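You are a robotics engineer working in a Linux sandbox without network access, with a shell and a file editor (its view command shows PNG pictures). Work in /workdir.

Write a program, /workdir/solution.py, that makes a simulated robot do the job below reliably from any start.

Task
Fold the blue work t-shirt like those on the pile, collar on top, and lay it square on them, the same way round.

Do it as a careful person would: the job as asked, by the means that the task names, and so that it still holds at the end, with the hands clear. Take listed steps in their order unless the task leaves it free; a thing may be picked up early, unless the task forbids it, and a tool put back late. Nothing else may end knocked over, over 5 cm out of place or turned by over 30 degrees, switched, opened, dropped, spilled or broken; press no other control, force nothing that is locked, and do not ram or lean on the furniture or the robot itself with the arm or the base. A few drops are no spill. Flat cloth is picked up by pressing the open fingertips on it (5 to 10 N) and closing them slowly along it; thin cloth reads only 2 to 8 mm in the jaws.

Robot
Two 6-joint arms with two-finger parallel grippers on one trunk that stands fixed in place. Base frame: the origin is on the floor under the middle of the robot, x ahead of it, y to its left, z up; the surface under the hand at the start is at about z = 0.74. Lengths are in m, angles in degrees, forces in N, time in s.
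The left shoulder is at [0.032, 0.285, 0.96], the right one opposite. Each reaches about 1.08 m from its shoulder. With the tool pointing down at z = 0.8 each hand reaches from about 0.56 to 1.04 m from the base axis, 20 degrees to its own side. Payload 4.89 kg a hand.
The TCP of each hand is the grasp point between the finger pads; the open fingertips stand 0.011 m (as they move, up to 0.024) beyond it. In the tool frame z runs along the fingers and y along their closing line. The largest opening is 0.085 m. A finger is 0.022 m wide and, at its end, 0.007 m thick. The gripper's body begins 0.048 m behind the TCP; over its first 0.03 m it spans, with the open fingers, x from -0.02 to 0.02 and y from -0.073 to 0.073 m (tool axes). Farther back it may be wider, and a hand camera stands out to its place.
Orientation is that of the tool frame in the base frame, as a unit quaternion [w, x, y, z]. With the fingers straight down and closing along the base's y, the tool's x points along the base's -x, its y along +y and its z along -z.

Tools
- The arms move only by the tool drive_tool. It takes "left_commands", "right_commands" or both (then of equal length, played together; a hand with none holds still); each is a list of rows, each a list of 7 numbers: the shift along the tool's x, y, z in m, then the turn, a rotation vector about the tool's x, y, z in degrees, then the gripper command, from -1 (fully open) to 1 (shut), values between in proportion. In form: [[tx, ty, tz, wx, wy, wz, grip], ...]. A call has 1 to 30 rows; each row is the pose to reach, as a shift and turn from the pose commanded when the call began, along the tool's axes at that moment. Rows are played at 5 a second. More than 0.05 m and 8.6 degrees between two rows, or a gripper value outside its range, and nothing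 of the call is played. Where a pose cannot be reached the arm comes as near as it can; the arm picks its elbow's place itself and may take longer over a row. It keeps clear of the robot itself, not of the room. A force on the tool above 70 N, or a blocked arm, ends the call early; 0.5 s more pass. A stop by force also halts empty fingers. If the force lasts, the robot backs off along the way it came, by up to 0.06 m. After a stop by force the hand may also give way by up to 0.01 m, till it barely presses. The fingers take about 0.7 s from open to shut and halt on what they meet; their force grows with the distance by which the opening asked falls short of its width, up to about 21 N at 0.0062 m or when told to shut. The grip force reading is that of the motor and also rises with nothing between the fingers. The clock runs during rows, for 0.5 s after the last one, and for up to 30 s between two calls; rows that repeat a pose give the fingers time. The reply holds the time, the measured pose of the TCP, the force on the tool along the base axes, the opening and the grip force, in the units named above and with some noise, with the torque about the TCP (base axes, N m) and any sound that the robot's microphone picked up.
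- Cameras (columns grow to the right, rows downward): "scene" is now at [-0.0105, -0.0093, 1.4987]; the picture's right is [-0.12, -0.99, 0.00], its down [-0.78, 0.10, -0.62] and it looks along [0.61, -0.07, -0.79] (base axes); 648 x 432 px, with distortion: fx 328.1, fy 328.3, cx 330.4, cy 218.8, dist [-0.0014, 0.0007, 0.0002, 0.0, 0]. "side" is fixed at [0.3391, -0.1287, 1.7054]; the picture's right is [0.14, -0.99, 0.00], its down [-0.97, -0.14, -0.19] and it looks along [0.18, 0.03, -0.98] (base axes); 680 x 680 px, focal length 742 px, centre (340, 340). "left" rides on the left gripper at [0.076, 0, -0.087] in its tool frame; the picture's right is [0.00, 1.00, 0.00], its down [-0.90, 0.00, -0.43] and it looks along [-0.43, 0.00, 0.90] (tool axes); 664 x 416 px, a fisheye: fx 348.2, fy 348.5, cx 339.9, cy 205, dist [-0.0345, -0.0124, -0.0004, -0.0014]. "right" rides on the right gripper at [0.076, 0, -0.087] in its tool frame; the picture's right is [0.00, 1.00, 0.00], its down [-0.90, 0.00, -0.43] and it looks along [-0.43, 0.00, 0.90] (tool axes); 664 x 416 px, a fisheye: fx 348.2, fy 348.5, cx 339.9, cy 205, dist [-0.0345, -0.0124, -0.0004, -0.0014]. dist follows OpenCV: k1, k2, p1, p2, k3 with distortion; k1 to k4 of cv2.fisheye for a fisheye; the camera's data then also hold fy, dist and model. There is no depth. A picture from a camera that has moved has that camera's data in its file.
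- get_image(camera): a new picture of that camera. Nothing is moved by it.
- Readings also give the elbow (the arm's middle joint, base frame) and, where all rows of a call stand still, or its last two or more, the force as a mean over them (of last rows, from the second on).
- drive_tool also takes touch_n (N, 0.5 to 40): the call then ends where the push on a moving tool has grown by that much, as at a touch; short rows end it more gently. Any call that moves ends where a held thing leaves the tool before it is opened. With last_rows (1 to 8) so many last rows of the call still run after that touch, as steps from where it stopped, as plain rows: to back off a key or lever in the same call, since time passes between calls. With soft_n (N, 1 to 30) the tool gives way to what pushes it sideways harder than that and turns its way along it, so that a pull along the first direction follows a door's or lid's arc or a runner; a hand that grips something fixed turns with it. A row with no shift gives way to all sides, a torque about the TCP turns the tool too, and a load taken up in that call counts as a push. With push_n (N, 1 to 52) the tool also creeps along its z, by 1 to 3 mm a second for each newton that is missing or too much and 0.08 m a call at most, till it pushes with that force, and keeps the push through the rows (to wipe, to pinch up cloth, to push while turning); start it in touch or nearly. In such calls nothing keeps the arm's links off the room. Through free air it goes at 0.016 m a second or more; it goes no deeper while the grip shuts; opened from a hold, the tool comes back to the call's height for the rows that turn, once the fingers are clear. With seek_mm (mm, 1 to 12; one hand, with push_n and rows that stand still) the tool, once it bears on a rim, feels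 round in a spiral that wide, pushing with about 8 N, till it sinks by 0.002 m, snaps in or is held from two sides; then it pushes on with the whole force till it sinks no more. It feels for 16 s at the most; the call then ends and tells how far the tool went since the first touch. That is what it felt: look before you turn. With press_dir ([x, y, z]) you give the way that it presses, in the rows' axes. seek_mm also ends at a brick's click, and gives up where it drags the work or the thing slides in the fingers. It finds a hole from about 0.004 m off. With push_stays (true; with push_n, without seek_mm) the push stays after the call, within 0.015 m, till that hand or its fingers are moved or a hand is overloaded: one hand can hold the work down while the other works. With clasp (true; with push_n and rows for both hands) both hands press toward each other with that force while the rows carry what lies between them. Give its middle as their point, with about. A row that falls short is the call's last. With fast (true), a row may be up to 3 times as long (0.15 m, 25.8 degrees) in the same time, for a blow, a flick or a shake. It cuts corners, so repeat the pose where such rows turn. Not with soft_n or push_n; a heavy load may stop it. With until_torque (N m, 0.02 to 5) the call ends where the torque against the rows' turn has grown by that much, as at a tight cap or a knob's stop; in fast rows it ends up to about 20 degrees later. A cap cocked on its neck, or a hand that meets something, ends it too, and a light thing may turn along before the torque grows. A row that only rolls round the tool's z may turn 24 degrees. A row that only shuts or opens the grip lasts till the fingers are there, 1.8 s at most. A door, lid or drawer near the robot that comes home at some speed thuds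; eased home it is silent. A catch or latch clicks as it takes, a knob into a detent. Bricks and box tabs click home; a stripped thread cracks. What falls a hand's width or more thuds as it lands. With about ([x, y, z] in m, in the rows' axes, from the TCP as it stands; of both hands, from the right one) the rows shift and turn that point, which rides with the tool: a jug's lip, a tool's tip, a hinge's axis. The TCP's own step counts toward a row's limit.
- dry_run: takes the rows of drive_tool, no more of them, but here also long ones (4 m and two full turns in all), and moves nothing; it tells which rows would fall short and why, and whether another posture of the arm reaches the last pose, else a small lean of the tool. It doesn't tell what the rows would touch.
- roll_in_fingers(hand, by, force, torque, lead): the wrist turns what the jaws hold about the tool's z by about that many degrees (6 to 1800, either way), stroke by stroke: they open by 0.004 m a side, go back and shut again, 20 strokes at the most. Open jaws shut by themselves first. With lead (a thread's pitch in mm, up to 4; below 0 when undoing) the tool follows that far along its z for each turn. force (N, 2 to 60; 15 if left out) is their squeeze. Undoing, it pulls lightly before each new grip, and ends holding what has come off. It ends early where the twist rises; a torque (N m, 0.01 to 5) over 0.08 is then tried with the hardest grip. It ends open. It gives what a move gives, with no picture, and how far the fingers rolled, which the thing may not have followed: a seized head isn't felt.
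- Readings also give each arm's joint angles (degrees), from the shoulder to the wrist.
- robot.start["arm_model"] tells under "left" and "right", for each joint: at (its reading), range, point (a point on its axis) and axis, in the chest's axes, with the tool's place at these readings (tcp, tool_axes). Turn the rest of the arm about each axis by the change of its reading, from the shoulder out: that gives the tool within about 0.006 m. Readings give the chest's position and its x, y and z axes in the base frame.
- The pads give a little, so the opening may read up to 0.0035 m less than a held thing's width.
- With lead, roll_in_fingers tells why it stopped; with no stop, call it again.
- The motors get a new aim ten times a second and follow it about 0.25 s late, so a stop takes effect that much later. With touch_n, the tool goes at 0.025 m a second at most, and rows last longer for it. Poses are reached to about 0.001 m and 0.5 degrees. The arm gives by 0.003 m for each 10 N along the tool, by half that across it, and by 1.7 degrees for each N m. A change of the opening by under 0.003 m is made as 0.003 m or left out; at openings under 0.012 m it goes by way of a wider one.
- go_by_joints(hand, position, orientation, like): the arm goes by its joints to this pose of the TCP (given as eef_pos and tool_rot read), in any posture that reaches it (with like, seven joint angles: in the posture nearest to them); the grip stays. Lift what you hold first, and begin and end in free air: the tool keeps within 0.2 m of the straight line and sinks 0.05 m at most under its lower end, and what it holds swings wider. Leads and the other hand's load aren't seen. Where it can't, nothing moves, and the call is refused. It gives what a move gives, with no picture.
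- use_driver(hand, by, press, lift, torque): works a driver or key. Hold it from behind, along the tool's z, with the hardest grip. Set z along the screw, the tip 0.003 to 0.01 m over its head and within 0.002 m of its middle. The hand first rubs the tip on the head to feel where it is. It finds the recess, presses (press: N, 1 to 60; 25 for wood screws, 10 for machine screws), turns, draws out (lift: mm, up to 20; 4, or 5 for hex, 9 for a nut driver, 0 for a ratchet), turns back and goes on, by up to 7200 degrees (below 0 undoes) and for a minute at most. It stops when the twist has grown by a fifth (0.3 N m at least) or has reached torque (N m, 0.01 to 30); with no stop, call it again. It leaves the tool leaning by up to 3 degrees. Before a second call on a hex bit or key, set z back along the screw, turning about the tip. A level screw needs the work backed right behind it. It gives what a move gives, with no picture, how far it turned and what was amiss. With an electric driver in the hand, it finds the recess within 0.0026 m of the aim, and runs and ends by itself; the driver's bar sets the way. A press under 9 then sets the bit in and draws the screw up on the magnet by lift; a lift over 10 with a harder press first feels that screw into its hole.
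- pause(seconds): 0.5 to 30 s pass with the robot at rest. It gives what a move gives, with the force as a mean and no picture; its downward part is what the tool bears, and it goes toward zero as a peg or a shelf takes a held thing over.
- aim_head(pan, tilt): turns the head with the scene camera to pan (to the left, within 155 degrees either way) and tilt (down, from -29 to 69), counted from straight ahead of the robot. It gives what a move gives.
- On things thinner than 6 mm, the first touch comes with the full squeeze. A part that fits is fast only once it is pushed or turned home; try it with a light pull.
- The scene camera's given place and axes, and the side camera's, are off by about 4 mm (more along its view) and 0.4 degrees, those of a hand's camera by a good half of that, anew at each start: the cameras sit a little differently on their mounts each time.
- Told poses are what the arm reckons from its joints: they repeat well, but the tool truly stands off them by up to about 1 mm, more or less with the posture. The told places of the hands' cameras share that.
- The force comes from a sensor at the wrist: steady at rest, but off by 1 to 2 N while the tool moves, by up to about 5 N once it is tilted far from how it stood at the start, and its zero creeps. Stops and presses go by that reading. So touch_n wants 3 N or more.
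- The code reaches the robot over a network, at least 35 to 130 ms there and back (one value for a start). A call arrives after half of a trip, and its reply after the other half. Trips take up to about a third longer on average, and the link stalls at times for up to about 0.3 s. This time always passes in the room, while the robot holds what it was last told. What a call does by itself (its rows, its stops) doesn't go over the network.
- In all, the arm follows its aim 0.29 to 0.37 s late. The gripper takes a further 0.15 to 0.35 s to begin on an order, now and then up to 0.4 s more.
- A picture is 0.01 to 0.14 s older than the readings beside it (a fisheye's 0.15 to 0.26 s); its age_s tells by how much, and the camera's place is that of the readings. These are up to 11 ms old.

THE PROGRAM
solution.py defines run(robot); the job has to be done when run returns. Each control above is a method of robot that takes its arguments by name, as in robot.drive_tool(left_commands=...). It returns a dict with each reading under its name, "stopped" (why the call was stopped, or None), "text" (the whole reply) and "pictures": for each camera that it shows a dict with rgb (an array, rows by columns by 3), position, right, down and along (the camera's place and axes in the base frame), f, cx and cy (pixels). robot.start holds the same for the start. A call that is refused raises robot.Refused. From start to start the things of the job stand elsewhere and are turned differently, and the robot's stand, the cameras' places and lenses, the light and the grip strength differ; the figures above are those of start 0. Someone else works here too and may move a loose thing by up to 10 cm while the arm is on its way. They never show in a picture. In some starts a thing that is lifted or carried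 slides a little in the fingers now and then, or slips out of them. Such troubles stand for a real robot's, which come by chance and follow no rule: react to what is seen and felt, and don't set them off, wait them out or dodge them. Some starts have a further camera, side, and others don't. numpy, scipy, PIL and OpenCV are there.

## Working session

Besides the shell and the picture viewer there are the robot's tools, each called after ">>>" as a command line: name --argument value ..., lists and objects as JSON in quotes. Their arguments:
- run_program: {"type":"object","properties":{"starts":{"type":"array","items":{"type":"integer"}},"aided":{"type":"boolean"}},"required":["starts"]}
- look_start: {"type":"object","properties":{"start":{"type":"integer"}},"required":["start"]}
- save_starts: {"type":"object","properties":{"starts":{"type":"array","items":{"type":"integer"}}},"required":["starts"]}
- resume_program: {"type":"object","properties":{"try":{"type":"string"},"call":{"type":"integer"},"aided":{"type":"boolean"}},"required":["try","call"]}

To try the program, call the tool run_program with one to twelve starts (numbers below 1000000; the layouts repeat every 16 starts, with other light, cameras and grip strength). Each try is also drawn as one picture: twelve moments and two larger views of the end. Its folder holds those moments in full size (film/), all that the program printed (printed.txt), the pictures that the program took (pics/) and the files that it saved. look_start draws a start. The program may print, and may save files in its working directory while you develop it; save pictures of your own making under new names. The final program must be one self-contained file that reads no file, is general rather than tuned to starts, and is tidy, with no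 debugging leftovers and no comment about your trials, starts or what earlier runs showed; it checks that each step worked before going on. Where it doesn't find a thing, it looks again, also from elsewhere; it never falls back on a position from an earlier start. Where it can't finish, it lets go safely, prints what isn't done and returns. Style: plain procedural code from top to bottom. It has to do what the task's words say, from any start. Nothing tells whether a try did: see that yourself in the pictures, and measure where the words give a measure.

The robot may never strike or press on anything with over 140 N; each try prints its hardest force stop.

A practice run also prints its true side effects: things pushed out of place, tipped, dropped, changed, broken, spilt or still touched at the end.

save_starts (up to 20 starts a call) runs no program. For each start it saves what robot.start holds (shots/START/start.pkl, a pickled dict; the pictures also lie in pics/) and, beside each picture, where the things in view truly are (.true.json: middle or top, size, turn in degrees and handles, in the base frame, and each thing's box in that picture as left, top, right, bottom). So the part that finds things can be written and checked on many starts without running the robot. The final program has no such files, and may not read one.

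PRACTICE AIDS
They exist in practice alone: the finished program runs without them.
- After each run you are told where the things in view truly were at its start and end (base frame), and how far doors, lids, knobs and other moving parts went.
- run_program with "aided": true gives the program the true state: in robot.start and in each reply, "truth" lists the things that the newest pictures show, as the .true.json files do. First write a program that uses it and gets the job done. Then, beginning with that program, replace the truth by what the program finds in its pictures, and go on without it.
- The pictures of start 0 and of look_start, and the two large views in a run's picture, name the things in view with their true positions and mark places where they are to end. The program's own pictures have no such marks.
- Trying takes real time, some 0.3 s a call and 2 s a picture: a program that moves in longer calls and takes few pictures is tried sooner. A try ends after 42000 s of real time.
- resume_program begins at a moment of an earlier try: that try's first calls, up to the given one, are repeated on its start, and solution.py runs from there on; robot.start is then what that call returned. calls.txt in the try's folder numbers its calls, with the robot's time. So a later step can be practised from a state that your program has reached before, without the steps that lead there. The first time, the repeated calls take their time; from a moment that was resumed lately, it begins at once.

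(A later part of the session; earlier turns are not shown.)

View /workdir/v/m0.png

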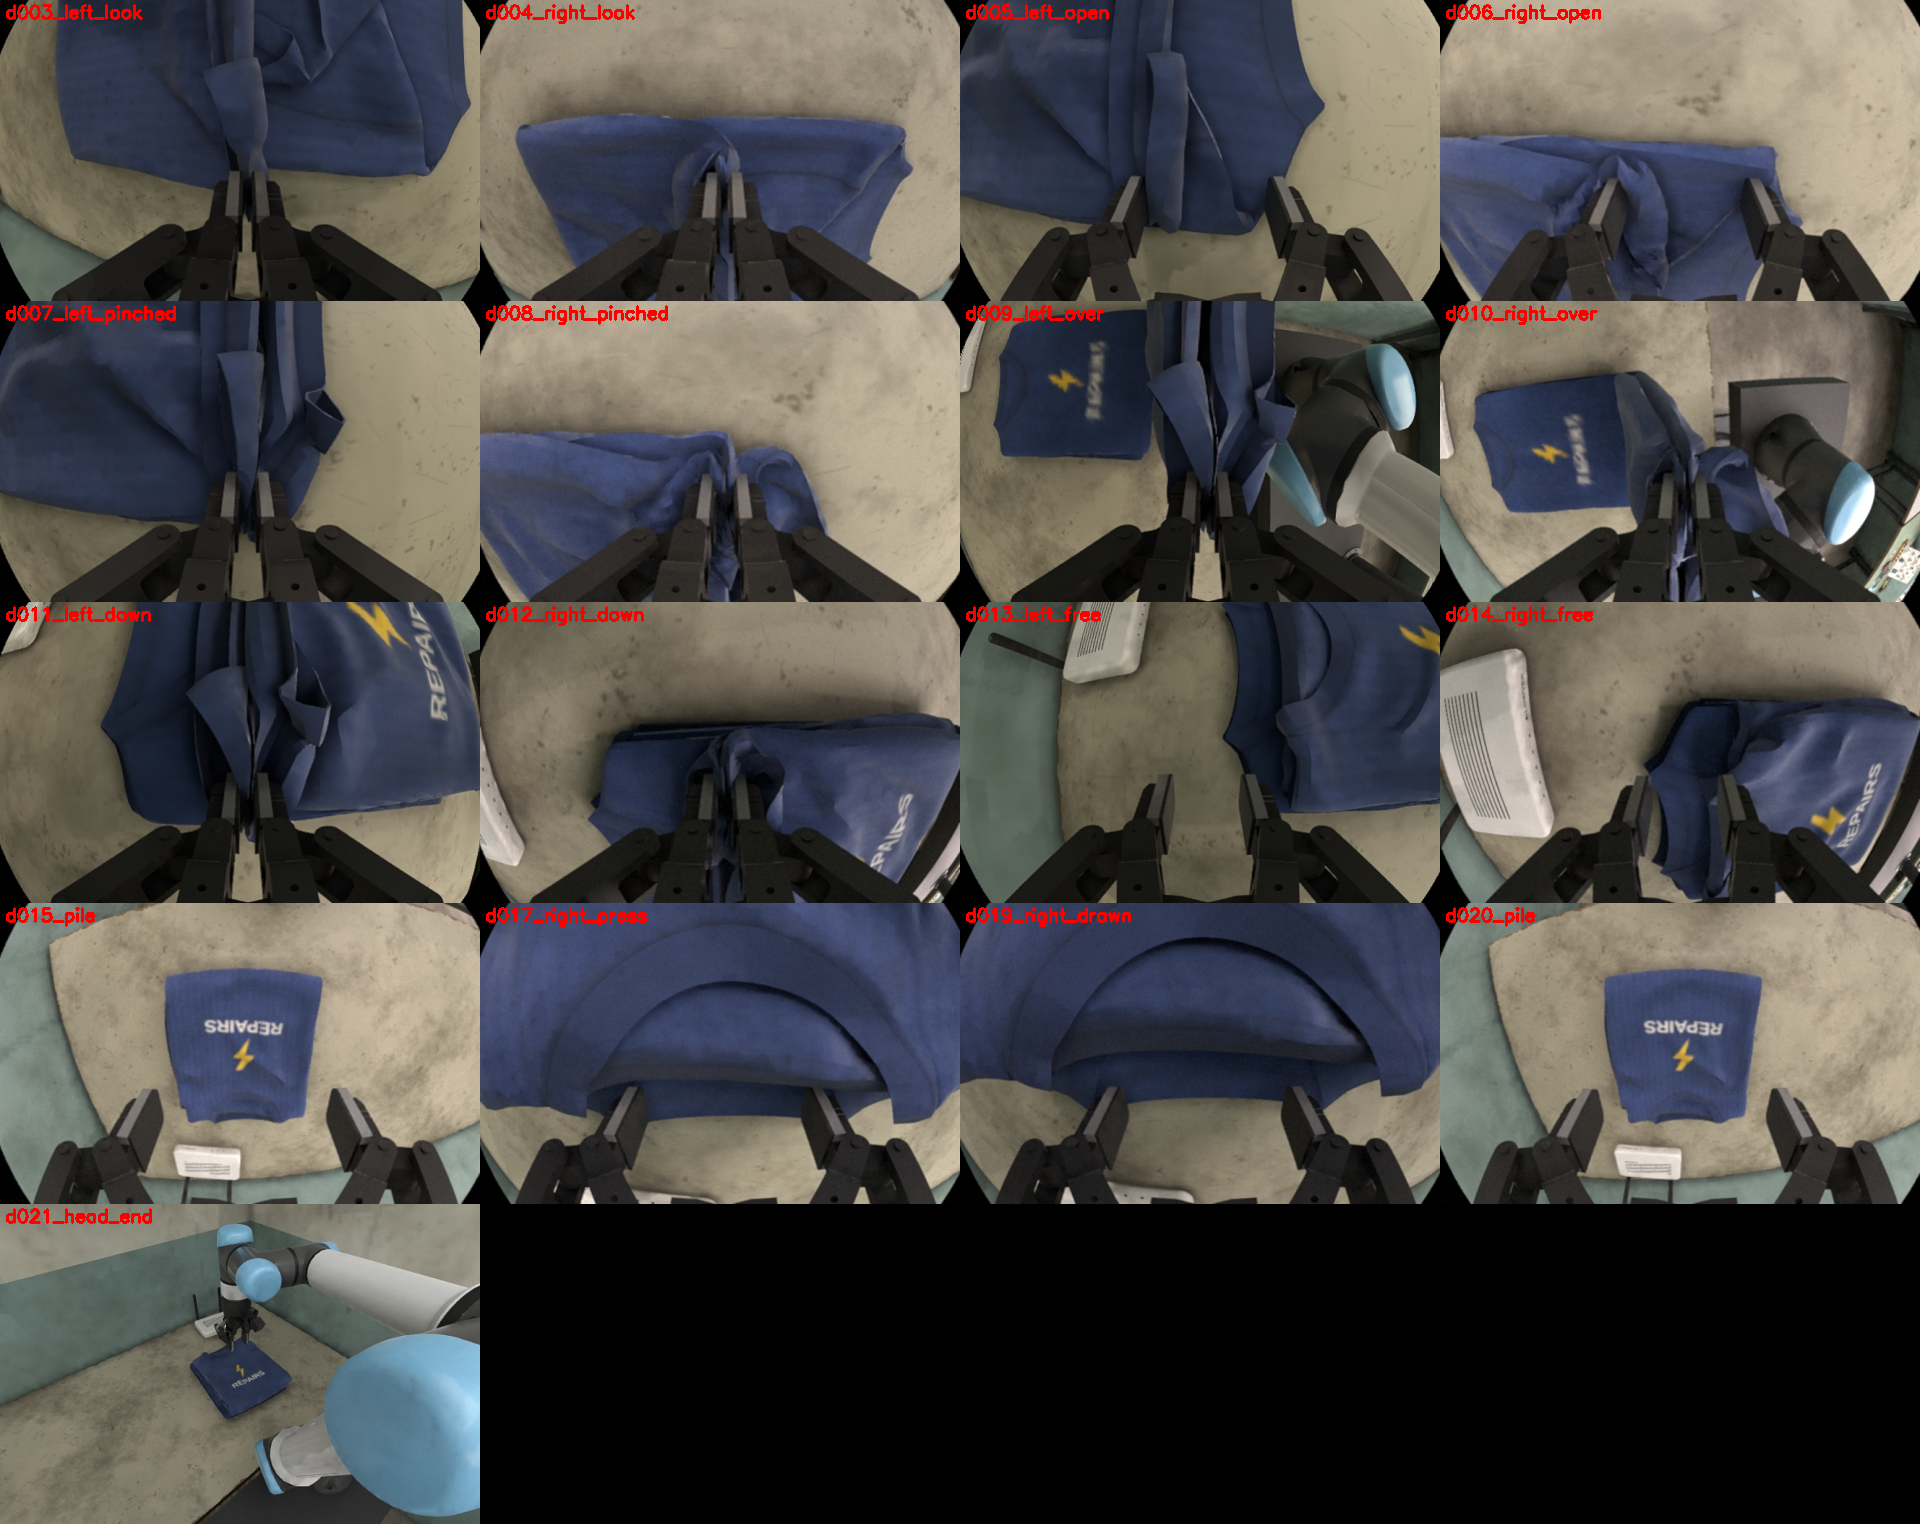

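```bash
cd /workdir; python3 - <<'E'
import cv2,numpy as np
a=cv2.imread('runs/022_start5/d020_pile.png')[70:330,200:470]; a=cv2.resize(a,None,fx=3,fy=3,interpolation=cv2.INTER_CUBIC)
b=cv2.imread('runs/022_start5/d021_head_end.png')[170:320,250:420]; b=cv2.resize(b,None,fx=5.2,fy=5.2,interpolation=cv2.INTER_CUBIC)
cv2.imwrite('v/m0.png',np.clip(np.hstack([a,b[:780]])*1.6,0,255).astype('u1'))
E
tail -22 runs/022_start5/calls.txt
```

```text
132 201.6 s get_image
133 205.0 s drive_tool
134 205.1 s get_image
135 205.1 s get_image
136 208.7 s drive_tool
137 211.3 s drive_tool
138 211.4 s get_image
139 213.6 s drive_tool
140 214.7 s drive_tool
141 217.4 s drive_tool
142 217.4 s get_image
143 217.5 s get_image
144 218.8 s drive_tool
145 218.9 s get_image
146 219.0 s get_image
147 220.1 s drive_tool
148 222.2 s drive_tool
149 222.3 s get_image
150 224.2 s drive_tool
151 225.9 s aim_head
152 226.0 s get_image
153 226.1 s get_image
```

View /workdir/v/m0.png

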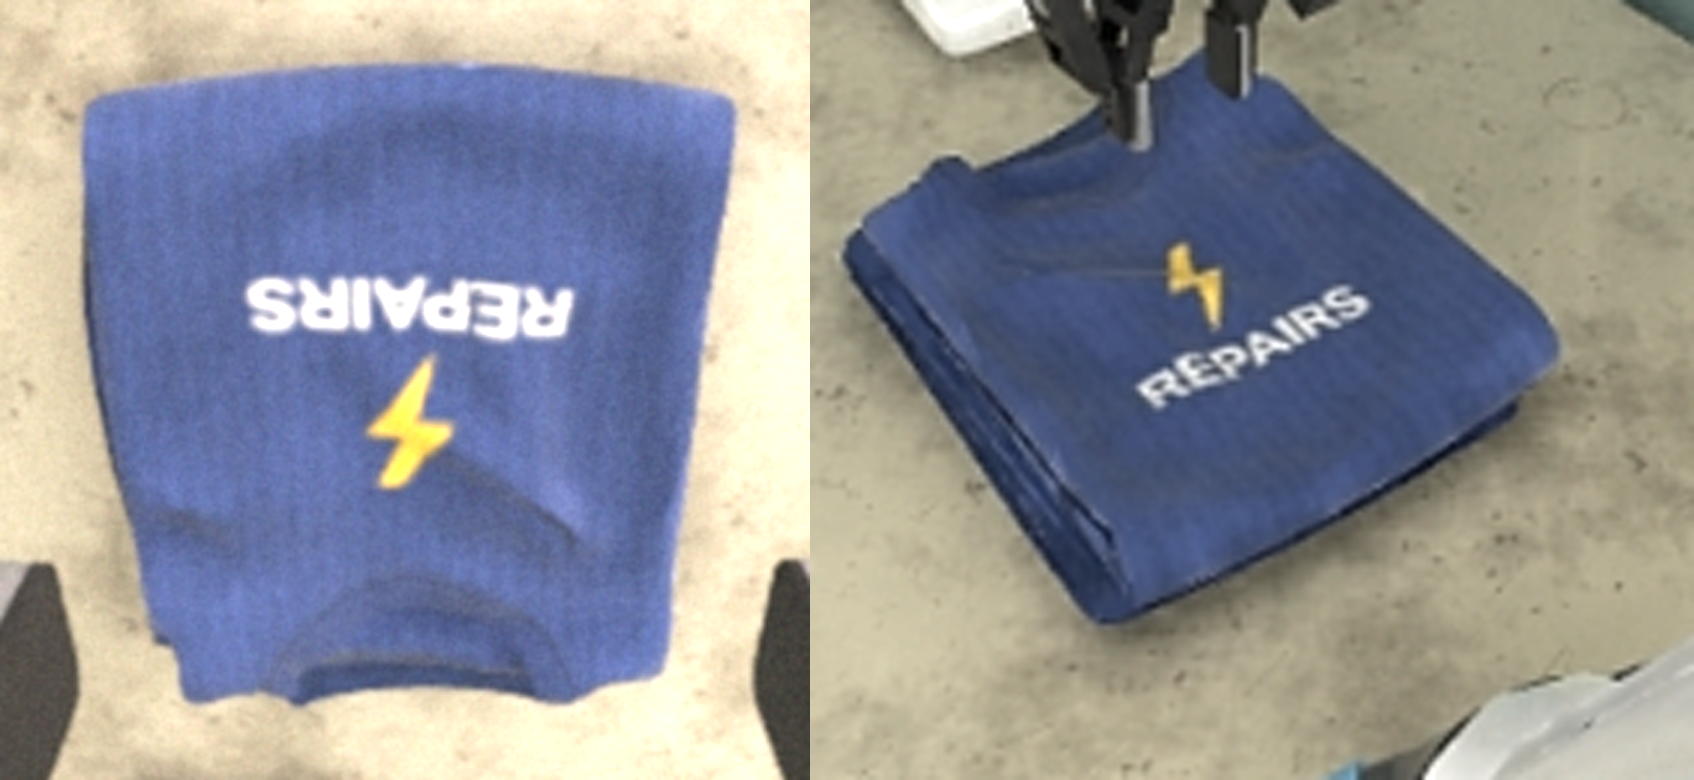

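```bash
cd /workdir && wc -l dev/*.py && cat dev/core.py
```

```text
   449 dev/core.py
     9 dev/e1.py
    17 dev/e2.py
    19 dev/e3.py
    32 dev/e4.py
    33 dev/e5.py
    68 dev/e6.py
   204 dev/e7.py
    45 dev/e8.py
    37 dev/e9.py
    94 dev/exp.py
   290 dev/fold.py
   162 dev/grip.py
   357 dev/lib.py
     7 dev/res.py
   100 dev/shape.py
   277 dev/spread.py
    74 dev/survey.py
  2274 total
import time, pickle  #dbg
from itertools import islice, product

import numpy as np
import cv2
from scipy import ndimage
from scipy.spatial.transform import Rotation

HANDS = ("left", "right")
OTHER = {"left": "right", "right": "left"}
OUT = {"left": 1.0, "right": -1.0}
UP = np.array([0.0, 0.0, 1.0])
TABLE = 0.74
UPPER, FORE, OFFSET, WRIST, TOOL = 0.425, 0.392, 0.127, 0.1, 0.242
FOOT = {"left": np.array([0.06, 0.42, 0.96]), "right": np.array([0.06, -0.42, 0.96])}
CELL = 0.003
GRID = np.stack(np.meshgrid(np.arange(0.1, 1.6, CELL), np.arange(-1.4, 1.3, CELL), indexing="ij"), -1)
TIME_LIMIT = 2000
S = {}


class Trouble(Exception):
    pass


def note(*a):  #dbg
    with open("log.txt", "a") as f:  #dbg
        print(*[np.round(x, 3).tolist() if isinstance(x, (np.ndarray, float)) else x for x in a], file=f)  #dbg


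def save(name, im):  #dbg
    S["n"] = S.get("n", 0) + 1  #dbg
    cv2.imwrite(f"d{S['n']:03d}_{name}.png", im)  #dbg


# ---------------------------------------------------------------- geometry

def unit(v):
    v = np.asarray(v, float)
    return v / (np.linalg.norm(v) + 1e-12)


def heading(deg):
    return np.array([np.cos(np.radians(deg)), np.sin(np.radians(deg))])


def bearing(v):
    return float(np.degrees(np.arctan2(v[1], v[0])))


def wrap(deg, period=360.0):
    return (deg + period / 2) % period - period / 2


def leftward(v):
    return np.array([-v[1], v[0]])


def at(xy, z):
    return np.array([xy[0], xy[1], z])


def turned(axis, deg):
    return Rotation.from_rotvec(unit(axis) * np.radians(deg)).as_matrix()


def down(yaw=0.0, tilt=0.0):
    """Tool pointing down, jaws closing across the heading yaw, fingers tilted toward that heading."""
    return turned(UP, yaw) @ turned([0, -1, 0], tilt) @ np.diag([-1.0, 1.0, -1.0])


def posture(hand, p, R):
    """Joint places of an arm for a tool pose; span is the distance from shoulder to wrist."""
    wrist = np.asarray(p) - TOOL * R[:, 2]
    d = wrist - FOOT[hand]
    pan = np.arctan2(d[1], d[0]) + OUT[hand] * np.arcsin(OFFSET / max(np.hypot(d[0], d[1]), OFFSET))
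    ahead = np.array([np.cos(pan), np.sin(pan), 0.0])
    across = np.cross(UP, ahead)
    link = unit(np.cross(R[:, 2], across))
    cuff = wrist - WRIST * link
    r, h = (cuff - FOOT[hand]) @ ahead, cuff[2] - FOOT[hand][2]
    span = np.hypot(r, h)
    rise = np.arctan2(h, r) + np.arccos(np.clip((UPPER ** 2 + span ** 2 - FORE ** 2) / (2 * UPPER * span), -1, 1))
    roll = np.degrees(np.arctan2(-R[:, 0] @ np.cross(link, R[:, 2]), -R[:, 0] @ link))
    return {"span": span, "roll": roll, "wrist": wrist, "cuff": cuff, "inward": -OUT[hand] * across,
            "elbow": FOOT[hand] + UPPER * (np.cos(rise) * ahead + np.sin(rise) * UP)}


def reaches(hand, p, R, floor=TABLE, most=0.803):
    a = posture(hand, p, R)
    if not (0.175 <= a["span"] <= most and abs(a["roll"]) < 168):
        return False
    bench = S["bench"]
    for end, radius in [(end, r) for *ends, r in limbs(hand, p, R, 0.045)[4:10] for end in ends]:
        if (end[2] - radius < floor + 0.006 or end[0] + radius > bench.get("back", 9) - 0.02
                or end[1] - radius < bench.get("right", -9) or np.hypot(end[0], end[1]) - radius < 0.08):
            return False
    return True


def leaned(hand, p, R, limit=90, floor=TABLE, wish=0):
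    """R leaned away from the arm's foot just as far as it takes to reach p; None where p is out of reach."""
    axis = np.cross(at(np.asarray(p) - FOOT[hand], 0), UP)
    for angle in sorted(range(-30, limit + 1, 2), key=lambda a: abs(a - wish)):
        if reaches(hand, p, turned(axis, angle) @ R, floor):
            return turned(axis, angle) @ R
    return None


def fingertip(width):
    """How far the fingertips stand beyond the TCP at this opening."""
    return np.sqrt(0.0572 ** 2 - (width / 2 - 0.0049) ** 2) - 0.0326


def limbs(hand, p, R, width):
    """The arm as capsules (end, end, radius), the four of the fingers first."""
    a = posture(hand, p, R)
    side, foot, elbow, cuff = a["inward"], FOOT[hand], a["elbow"], a["cuff"]
    half, z = width / 2, R[:, 2]
    parts = []
    for y in (R[:, 1], -R[:, 1]):
        parts += [(p + y * (half + 0.004) + z * (fingertip(width) - 0.006), p + y * (half + 0.008) - z * 0.02, 0.015),
                  (p + y * (half + 0.015) - z * 0.03, p + y * (half / 2 + 0.03) - z * 0.08, 0.024)]
    return parts + [(p - z * 0.07, p - z * 0.1, 0.035), (p - z * 0.095, p - z * 0.095 + R[:, 0] * 0.08, 0.026),
                    (a["wrist"] - z * 0.02, p - z * 0.09, 0.052), (cuff, a["wrist"], 0.06),
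                    (cuff - side * OFFSET, cuff + side * 0.02, 0.058), (elbow, cuff - side * OFFSET, 0.058),
                    (elbow + side * 0.16, elbow, 0.075), (foot + side * 0.138, elbow + side * 0.131, 0.066),
                    (foot, foot + side * 0.17, 0.075), (foot - UP * 0.15, foot, 0.08)]


def beads(parts):
    """Capsules as rows of spheres: x, y, z, radius."""
    return np.array([[*(a + (b - a) * s), r] for a, b, r in parts
                     for s in np.linspace(0, 1, int(np.linalg.norm(b - a) / (0.6 * r)) + 2)])


def gap(a, b):
    return float((np.linalg.norm(a[:, None, :3] - b[None, :, :3], axis=-1) - a[:, None, 3] - b[None, :, 3]).min())


def best_pair(options, width, before):
    """Of each hand's options (cost, place, turn) the cheapest two that keep the arms apart, also at the poses before them, or None."""
    arms = {}
    for pair in sorted(product(*(range(len(options[h])) for h in HANDS)), key=lambda ks: sum(options[h][k][0] for h, k in zip(HANDS, ks))):
        for h, k in zip(HANDS, pair):
            if (h, k) not in arms:
                arms[h, k] = [beads(limbs(h, *one, width)) for one in (options[h][k][1:], before(h, *options[h][k][1:]))]
        if all(gap(*both) > 0.02 for both in zip(*(arms[key] for key in zip(HANDS, pair)))):
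            return {h: options[h][k][1:] for h, k in zip(HANDS, pair)}
    return None


# ---------------------------------------------------------------- motion

def pose(hand):
    w, x, y, z = S["now"][hand + "_tool_rot"]
    return np.array(S["now"][hand + "_eef_pos"], float), Rotation.from_quat([x, y, z, w]).as_matrix()


def yaw_of(R):
    return bearing(R[:, 1]) - 90


def fingertips(hand):
    p, R = pose(hand)
    return p + R[:, 2] * fingertip(0.0)


def opening(hand):
    return S["now"][hand + "_grip_width"]


def holds(hand):
    return S["jaw"][hand] == 0 and opening(hand) > 0.0012


def both_hold():
    return all(holds(h) for h in HANDS)


def take(reply):
    if "left_eef_pos" in reply:
        S["now"] = reply
    return reply


def play(paths, **options):
    """Play rows of (position, rotation, opening) for one or both hands; returns why it stopped, if it did."""
    count = len(next(iter(paths.values())))
    for first in range(0, count, 30):
        commands = {}
        for hand, path in paths.items():
            p0, R0 = pose(hand)
            commands[hand + "_commands"], last = [], np.zeros(3)
            for p, R, S["jaw"][hand] in path[first:first + 30]:
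                spin = Rotation.from_matrix(R0.T @ R).as_rotvec(degrees=True)
                last = spin - 360 * unit(spin) * (np.linalg.norm(spin - last) > 180)
                commands[hand + "_commands"].append([float(v) for v in (*R0.T @ (p - p0), *last, np.clip(1 - 2 * S["jaw"][hand] / 0.085, -1, 1))])
        t0 = time.time()  #dbg
        r = take(S["robot"].drive_tool(**commands, **options))
        extra = [l for l in r["text"].split("\n") if l and not l.startswith(("left_", "right_", "time_s", "chest", "head", "left joints", "right joints", "truth"))]  #dbg
        if extra: note("   >>", " / ".join(extra)[:300])  #dbg
        note(f"t={r['time_s']:.1f} n={min(30, count - first)} real={time.time() - t0:.0f}", *[f"| {h[0]} {np.round(r[h+'_eef_pos'],3)} F{r[h+'_wrist_force']} w={r[h+'_grip_width']}" for h in HANDS])  #dbg
        if r["stopped"]:
            return r["stopped"]
        if any(np.linalg.norm(pose(h)[0] - paths[h][first:first + 30][-1][0]) > 0.015 for h in paths):
            return "fell short"
    return None


def rows(ways, step):
    """Rows from the present poses through waypoints (position, rotation[, opening]), the hands in step."""
    last = {h: pose(h) for h in ways}
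    width = dict(S["jaw"])
    paths = {h: [] for h in ways}
    for k in range(len(next(iter(ways.values())))):
        legs, count = {}, 1
        for h, way in ways.items():
            (p0, R0), (p, R) = last[h], way[k][:2]
            width[h] = way[k][2] if len(way[k]) > 2 else width[h]
            spin = Rotation.from_matrix(R0.T @ R).as_rotvec()
            rolls = [posture(h, p0 + (p - p0) * s, R0 @ Rotation.from_rotvec(spin * s).as_matrix())["roll"] for s in (0, 0.5, 1)]
            if abs(rolls[1] - (rolls[0] + rolls[2]) / 2) > 130:
                spin -= 2 * np.pi * unit(spin)
            count = max(count, int(np.ceil(max(np.linalg.norm(p - p0) / step, np.degrees(np.linalg.norm(spin)) / max(7.8, 170 * step)))))
            legs[h], last[h] = (p0, R0, p, spin), (p, R)
        for h, (p0, R0, p, spin) in legs.items():
            paths[h] += [(p0 + (p - p0) * s, R0 @ Rotation.from_rotvec(spin * s).as_matrix(), width[h])
                         for s in np.arange(1, count + 1) / count]
    return paths


def move(ways, step=0.045, rest=0, **options):
    """Go through the waypoints in rows of this length and wait there for some rows; returns why it stopped, if it did."""
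    paths = {h: path + path[-1:] * rest for h, path in rows(ways, step).items()}
    why = play(paths, **options, **({"fast": True} if step > 0.046 else {}))
    if why in ("fell short",) or (why and "left the tool" in why):
        why = play(rows({h: way[-1:] for h, way in ways.items()}, min(step, 0.045)), **options)
    return why


def room_along(ways):
    """The least room between the arms on the way through waypoints for both hands."""
    paths = rows(ways, 0.05)
    return min(gap(*(beads(limbs(h, *row)) for h, row in zip(HANDS, both))) for both in zip(*(paths[h] for h in HANDS)))


def park(hand):
    """A pose beside the work from which the arm hides little of the bench."""
    return (*spot(hand, [0.42, 0.62 if hand == "left" else -0.4, 1.05]), 0.045)


def travel(goals, clear=0.12, rest=1):
    """Raise open hands clear of the cloth and bring them to their goals (place, turn, opening) so that the arms keep apart."""
    options = {}
    for h in HANDS:
        p, R = pose(h)
        high = p + R[:, 2] * max(TABLE + clear - p[2], 0) / min(R[2, 2], -0.5)
        risen = (high, next(turn for turn in (leaned(h, high, R), R) if turn is not None))
        if h in goals:
            options[h] = [[risen, via, goals[h]] for via in (goals[h], risen, park(h))]
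        else:
            options[h] = [[(p, R)] * 3] + [[risen, park(h), park(h)]] * (not holds(h))
    best, most = None, -np.inf
    for ks in sorted(product(*(range(len(options[h])) for h in HANDS)), key=sum):
        ways = {h: options[h][k][:3 if any(ks) else 2] for h, k in zip(HANDS, ks)}
        room = room_along(ways)
        if room > most + 0.002:
            best, most = {h: ways[h] for h, k in zip(HANDS, ks) if k or h in goals}, room
        if most > 0.015:
            break
    if most <= 0.015 or any(ks): note("travel", ks, most)  #dbg
    return move(best, step=0.08, rest=rest)


def spot(hand, p, yaw=0.0, wish=0):
    """A pose at p with the tool as upright as the arm's reach allows, drawn in where p is too far."""
    p = np.asarray(p, float)
    for _ in range(60):
        R = leaned(hand, p, down(yaw), wish=wish)
        if R is not None:
            return p, R
        p = p + 0.01 * unit(FOOT[hand] + [0.45, 0, 0] - p)
    raise Trouble("a place is out of reach")


def carrying(tips, turns, toward, wish=0, floor=TABLE, last=None):
    """Poses that bring both shut hands' fingertips to these points, coming from the last ones, or None.

    The tools keep these turns but for a lean toward a direction, as near the wish as reach and room allow."""
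    toward, options = at(toward, 0), {}
    for h in HANDS:
        if np.linalg.norm(tips[h] - FOOT[h]) > 1.14:
            return None
        leans = [(abs(tip - wish) + abs(bank), turned(np.cross(UP, toward), tip) @ turned(toward, bank) @ turns[h])
                 for tip, bank in product(range(-60, 61, 10), repeat=2)]
        leans = [(cost + (0.5 * np.degrees(np.arccos(min(R[:, 2] @ last[h][1][:, 2], 1))) if last else 0), tips[h] - R[:, 2] * fingertip(0.0), R) for cost, R in leans]
        options[h] = list(islice((o for o in sorted(leans, key=lambda o: o[0]) if o[2][2, 2] < -0.3 and reaches(h, *o[1:], floor)), 40))
    return best_pair(options, 0.03, lambda h, p, R: ((p + last[h][0]) / 2, Rotation.from_matrix([R, last[h][1]]).mean().as_matrix()) if last else (p, R))


def route(start, stations):
    """The poses of both hands at these stations, each given as for carrying, coming from the start's; None if there is no way."""
    poses = [start]
    for station in stations:
        poses.append(carrying(*station, last=poses[-1]))
        if poses[-1] is None:
            return None
    return {h: [both[h] for both in poses[1:]] for h in HANDS}


def carry(stations, step=0.045, rest=0):
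    """Take both hands through these stations; they have to get there and still hold the cloth."""
    ways = route({h: pose(h) for h in HANDS}, stations)
    if ways is None:
        raise Trouble("a place is out of reach")
    if move(ways, step, rest) or not both_hold():
        raise Trouble("the cloth was lost on the way")


def set_jaws(hands, width):
    return play({h: [(*pose(h), width)] for h in hands})


# ---------------------------------------------------------------- pictures

def project(pic, points):
    d = (points - np.asarray(pic["position"])).astype(np.float32)
    x, y, z = (d @ np.asarray(pic[k], np.float32) for k in ("right", "down", "along"))
    k = pic.get("dist")
    if pic.get("model") == "fisheye":
        r = np.hypot(x, y) + 1e-9
        t = np.arctan2(r, z)
        s = t * np.polyval([k[3], k[2], k[1], k[0], 1], t * t) / r
        u, v, ok = x * s, y * s, t < 0.98
    else:
        u, v = x / np.maximum(z, 0.02), y / np.maximum(z, 0.02)
        r2 = u * u + v * v
        ok = (z > 0.02) & (r2 < 4)
        if k is not None:
            s = np.polyval([k[4], k[1], k[0], 1], r2)
            u, v = u * s + 2 * k[2] * u * v + k[3] * (r2 + 2 * u * u), v * s + k[2] * (r2 + 2 * v * v) + 2 * k[3] * u * v
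    u, v = u * pic["f"] + pic["cx"], v * pic.get("fy", pic["f"]) + pic["cy"]
    height, width = pic["rgb"].shape[:2]
    return u, v, ok & (u >= 1) & (v >= 1) & (u <= width - 2) & (v <= height - 2)


def rays(pic, u, v):
    x, y = (u - pic["cx"]) / pic["f"], (v - pic["cy"]) / pic.get("fy", pic["f"])
    z = np.ones_like(x)
    if pic.get("model") == "fisheye":
        k, t = pic["dist"], np.linspace(0, 1.4, 200)
        r = np.hypot(x, y) + 1e-9
        t = np.interp(r, t * np.polyval([k[3], k[2], k[1], k[0], 1], t * t), t)
        x, y, z = x / r * np.sin(t), y / r * np.sin(t), np.cos(t)
    d = np.stack([x, y, z], -1) @ np.array([pic["right"], pic["down"], pic["along"]])
    return d / np.linalg.norm(d, axis=-1, keepdims=True)


def behind_arms(pic, camera):
    """The pixels that show the robot's own arms."""
    height, width = pic["rgb"].shape[:2]
    d = rays(pic, *np.meshgrid(np.arange(1.5, width, 4), np.arange(1.5, height, 4))).astype(np.float32)
    hit = np.zeros(d.shape[:2], bool)
    for hand in HANDS:
        parts = limbs(hand, *pose(hand), opening(hand))
        for bead in beads(parts[:5] if hand == camera else parts):
            c = (bead[:3] - pic["position"]).astype(np.float32)
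            hit |= d @ c > np.sqrt(max(c @ c - bead[3] ** 2, 0))
    return cv2.resize(hit.astype(np.uint8), (width, height), interpolation=cv2.INTER_NEAREST) > 0


def picture(camera, reply=None):
    """A picture with its blue cloth, the yellow and white of the print on it, and the arms marked."""
    reply = reply or take(S["robot"].get_image(camera=camera))
    for t in reply.get("truth", []):  #dbg
        if t["name"].startswith("blue"): S["truth"] = t; note("   truth", camera, t.get("own_corners"), t.get("neck"), t.get("lies_open"), t.get("top_z"))  #dbg
    S["piletruth"] = [(t["centre"], t["yaw"] + 90) for t in reply.get("truth", []) if t["name"].startswith("folded")]  #dbg
    pic = dict(reply["pictures"][camera])
    tone = np.log(cv2.GaussianBlur(pic["rgb"].astype(np.float32), (0, 0), 0.9) + 4)
    blue, green = tone[..., 2] - tone[..., 1], tone[..., 1] - tone[..., 0]
    cloth = ((blue - 0.6 * green > 0.08) & (blue > 0.11)).astype(np.uint8)
    pic["arms"] = behind_arms(pic, camera).astype(np.uint8)
    pic["cloth"] = ndimage.binary_fill_holes(cv2.morphologyEx(cloth, cv2.MORPH_OPEN, np.ones((3, 3), np.uint8))).astype(np.uint8)
    if camera != "side": S["pk"] = S.get("pk", 0) + 1; pickle.dump({"now": {k: v for k, v in S["now"].items() if k not in ("pictures", "truth", "text")}, "camera": camera, "pile": S["pile"], "bench": S["bench"], "truth": S.get("truth"), "pos": pic["position"], "piletruth": S.get("piletruth"), "pic": {**reply["pictures"][camera], "rgb": cv2.imencode(".png", pic["rgb"])[1]}}, open(f"p{S['pk']:03d}_{camera}.pkl", "wb")); note("   pic", S["pk"], camera)  #dbg
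    pic["tone"] = np.stack([tone[..., 1], green, blue], -1)
    return pic


def head_picture(point):
    d = np.asarray(point, float) - S["eye"]
    tilt = np.clip(np.degrees(np.arctan2(-d[2], np.hypot(d[0], d[1]))), -25, 68)
    if np.hypot(bearing(d) - S["gaze"][0], tilt - S["gaze"][1]) > 4:
        S["gaze"] = (bearing(d), float(tilt))
        take(S["robot"].aim_head(pan=S["gaze"][0], tilt=S["gaze"][1]))
    return picture("scene")


def level(xy, z):
    return np.concatenate([xy, np.full(xy.shape[:-1] + (1,), z)], -1)


def lookup(pic, points):
    """For a sheet of points in the room: where the picture shows cloth, where it shows anything, and the tones."""
    u, v, ok = project(pic, points)
    u, v = u.astype(np.float32), v.astype(np.float32)
    seen = ok & (cv2.remap(pic["arms"] * 255, u, v, cv2.INTER_LINEAR) == 0)
    cloth = seen & (cv2.remap(pic["cloth"] * 255, u, v, cv2.INTER_LINEAR) > 127)
    return cloth, seen, cv2.remap(pic["tone"], u, v, cv2.INTER_LINEAR)


def blobs(mask, least):
    """The filled patches of a mask with at least so many cells, largest first."""
    labels, count = ndimage.label(ndimage.binary_fill_holes(mask))
    sizes = np.bincount(labels.ravel(), minlength=count + 1)
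    return [labels == k for k in np.argsort(-sizes) if k and sizes[k] >= least]


def grown(mask, cells):
    return cv2.dilate(mask.astype(np.uint8), cv2.getStructuringElement(cv2.MORPH_ELLIPSE, (2 * cells + 1,) * 2)) > 0


def cell_of(xy):
    return tuple(np.clip(np.round((np.asarray(xy)[:2] - GRID[0, 0]) / CELL).astype(int), 0, np.array(GRID.shape[:2]) - 1))


def time_left():
    return S["now"]["time_s"] < S["until"]


def begin(robot):
    S.clear()
    S.update(robot=robot, now=robot.start, gaze=(999.0, 999.0), bench={}, pile=None, home=None, stacked=False, tried=[])
    S["jaw"] = {h: opening(h) if opening(h) > 0.015 else 0.0 for h in HANDS}
    S["eye"] = np.array([-0.03, 0.0, 1.48])


def topview(name, pic, marks=(), lines=(), z=TABLE + 0.004, other=None):  #dbg
    im, best = np.zeros(GRID.shape[:2] + (3,), "u1"), np.full(GRID.shape[:2], 99.0)  #dbg
    for q in [pic] + [other] * (other is not None):  #dbg
        u, v, ok = project(q, level(GRID, z))  #dbg
        u[~ok] = -9  #dbg
        cost = np.linalg.norm(level(GRID, z) - q["position"], axis=-1) + 100 * ~ok + 5 * cv2.remap(q["arms"], u.astype("f4"), v.astype("f4"), cv2.INTER_NEAREST)  #dbg
        im[cost < best] = cv2.remap(q["rgb"][..., ::-1].copy(), u.astype("f4"), v.astype("f4"), cv2.INTER_LINEAR)[cost < best]  #dbg
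        best = np.minimum(best, cost)  #dbg
    for m in marks: cv2.circle(im, tuple(int(x) for x in cell_of(m)[::-1]), 3, (0, 0, 255), 1)  #dbg
    for l in lines: cv2.polylines(im, [np.array([cell_of(m)[::-1] for m in l], np.int32)], True, (0, 255, 255), 1)  #dbg
    save(name, im[:400, 130:830][::-1, ::-1])  #dbg
```

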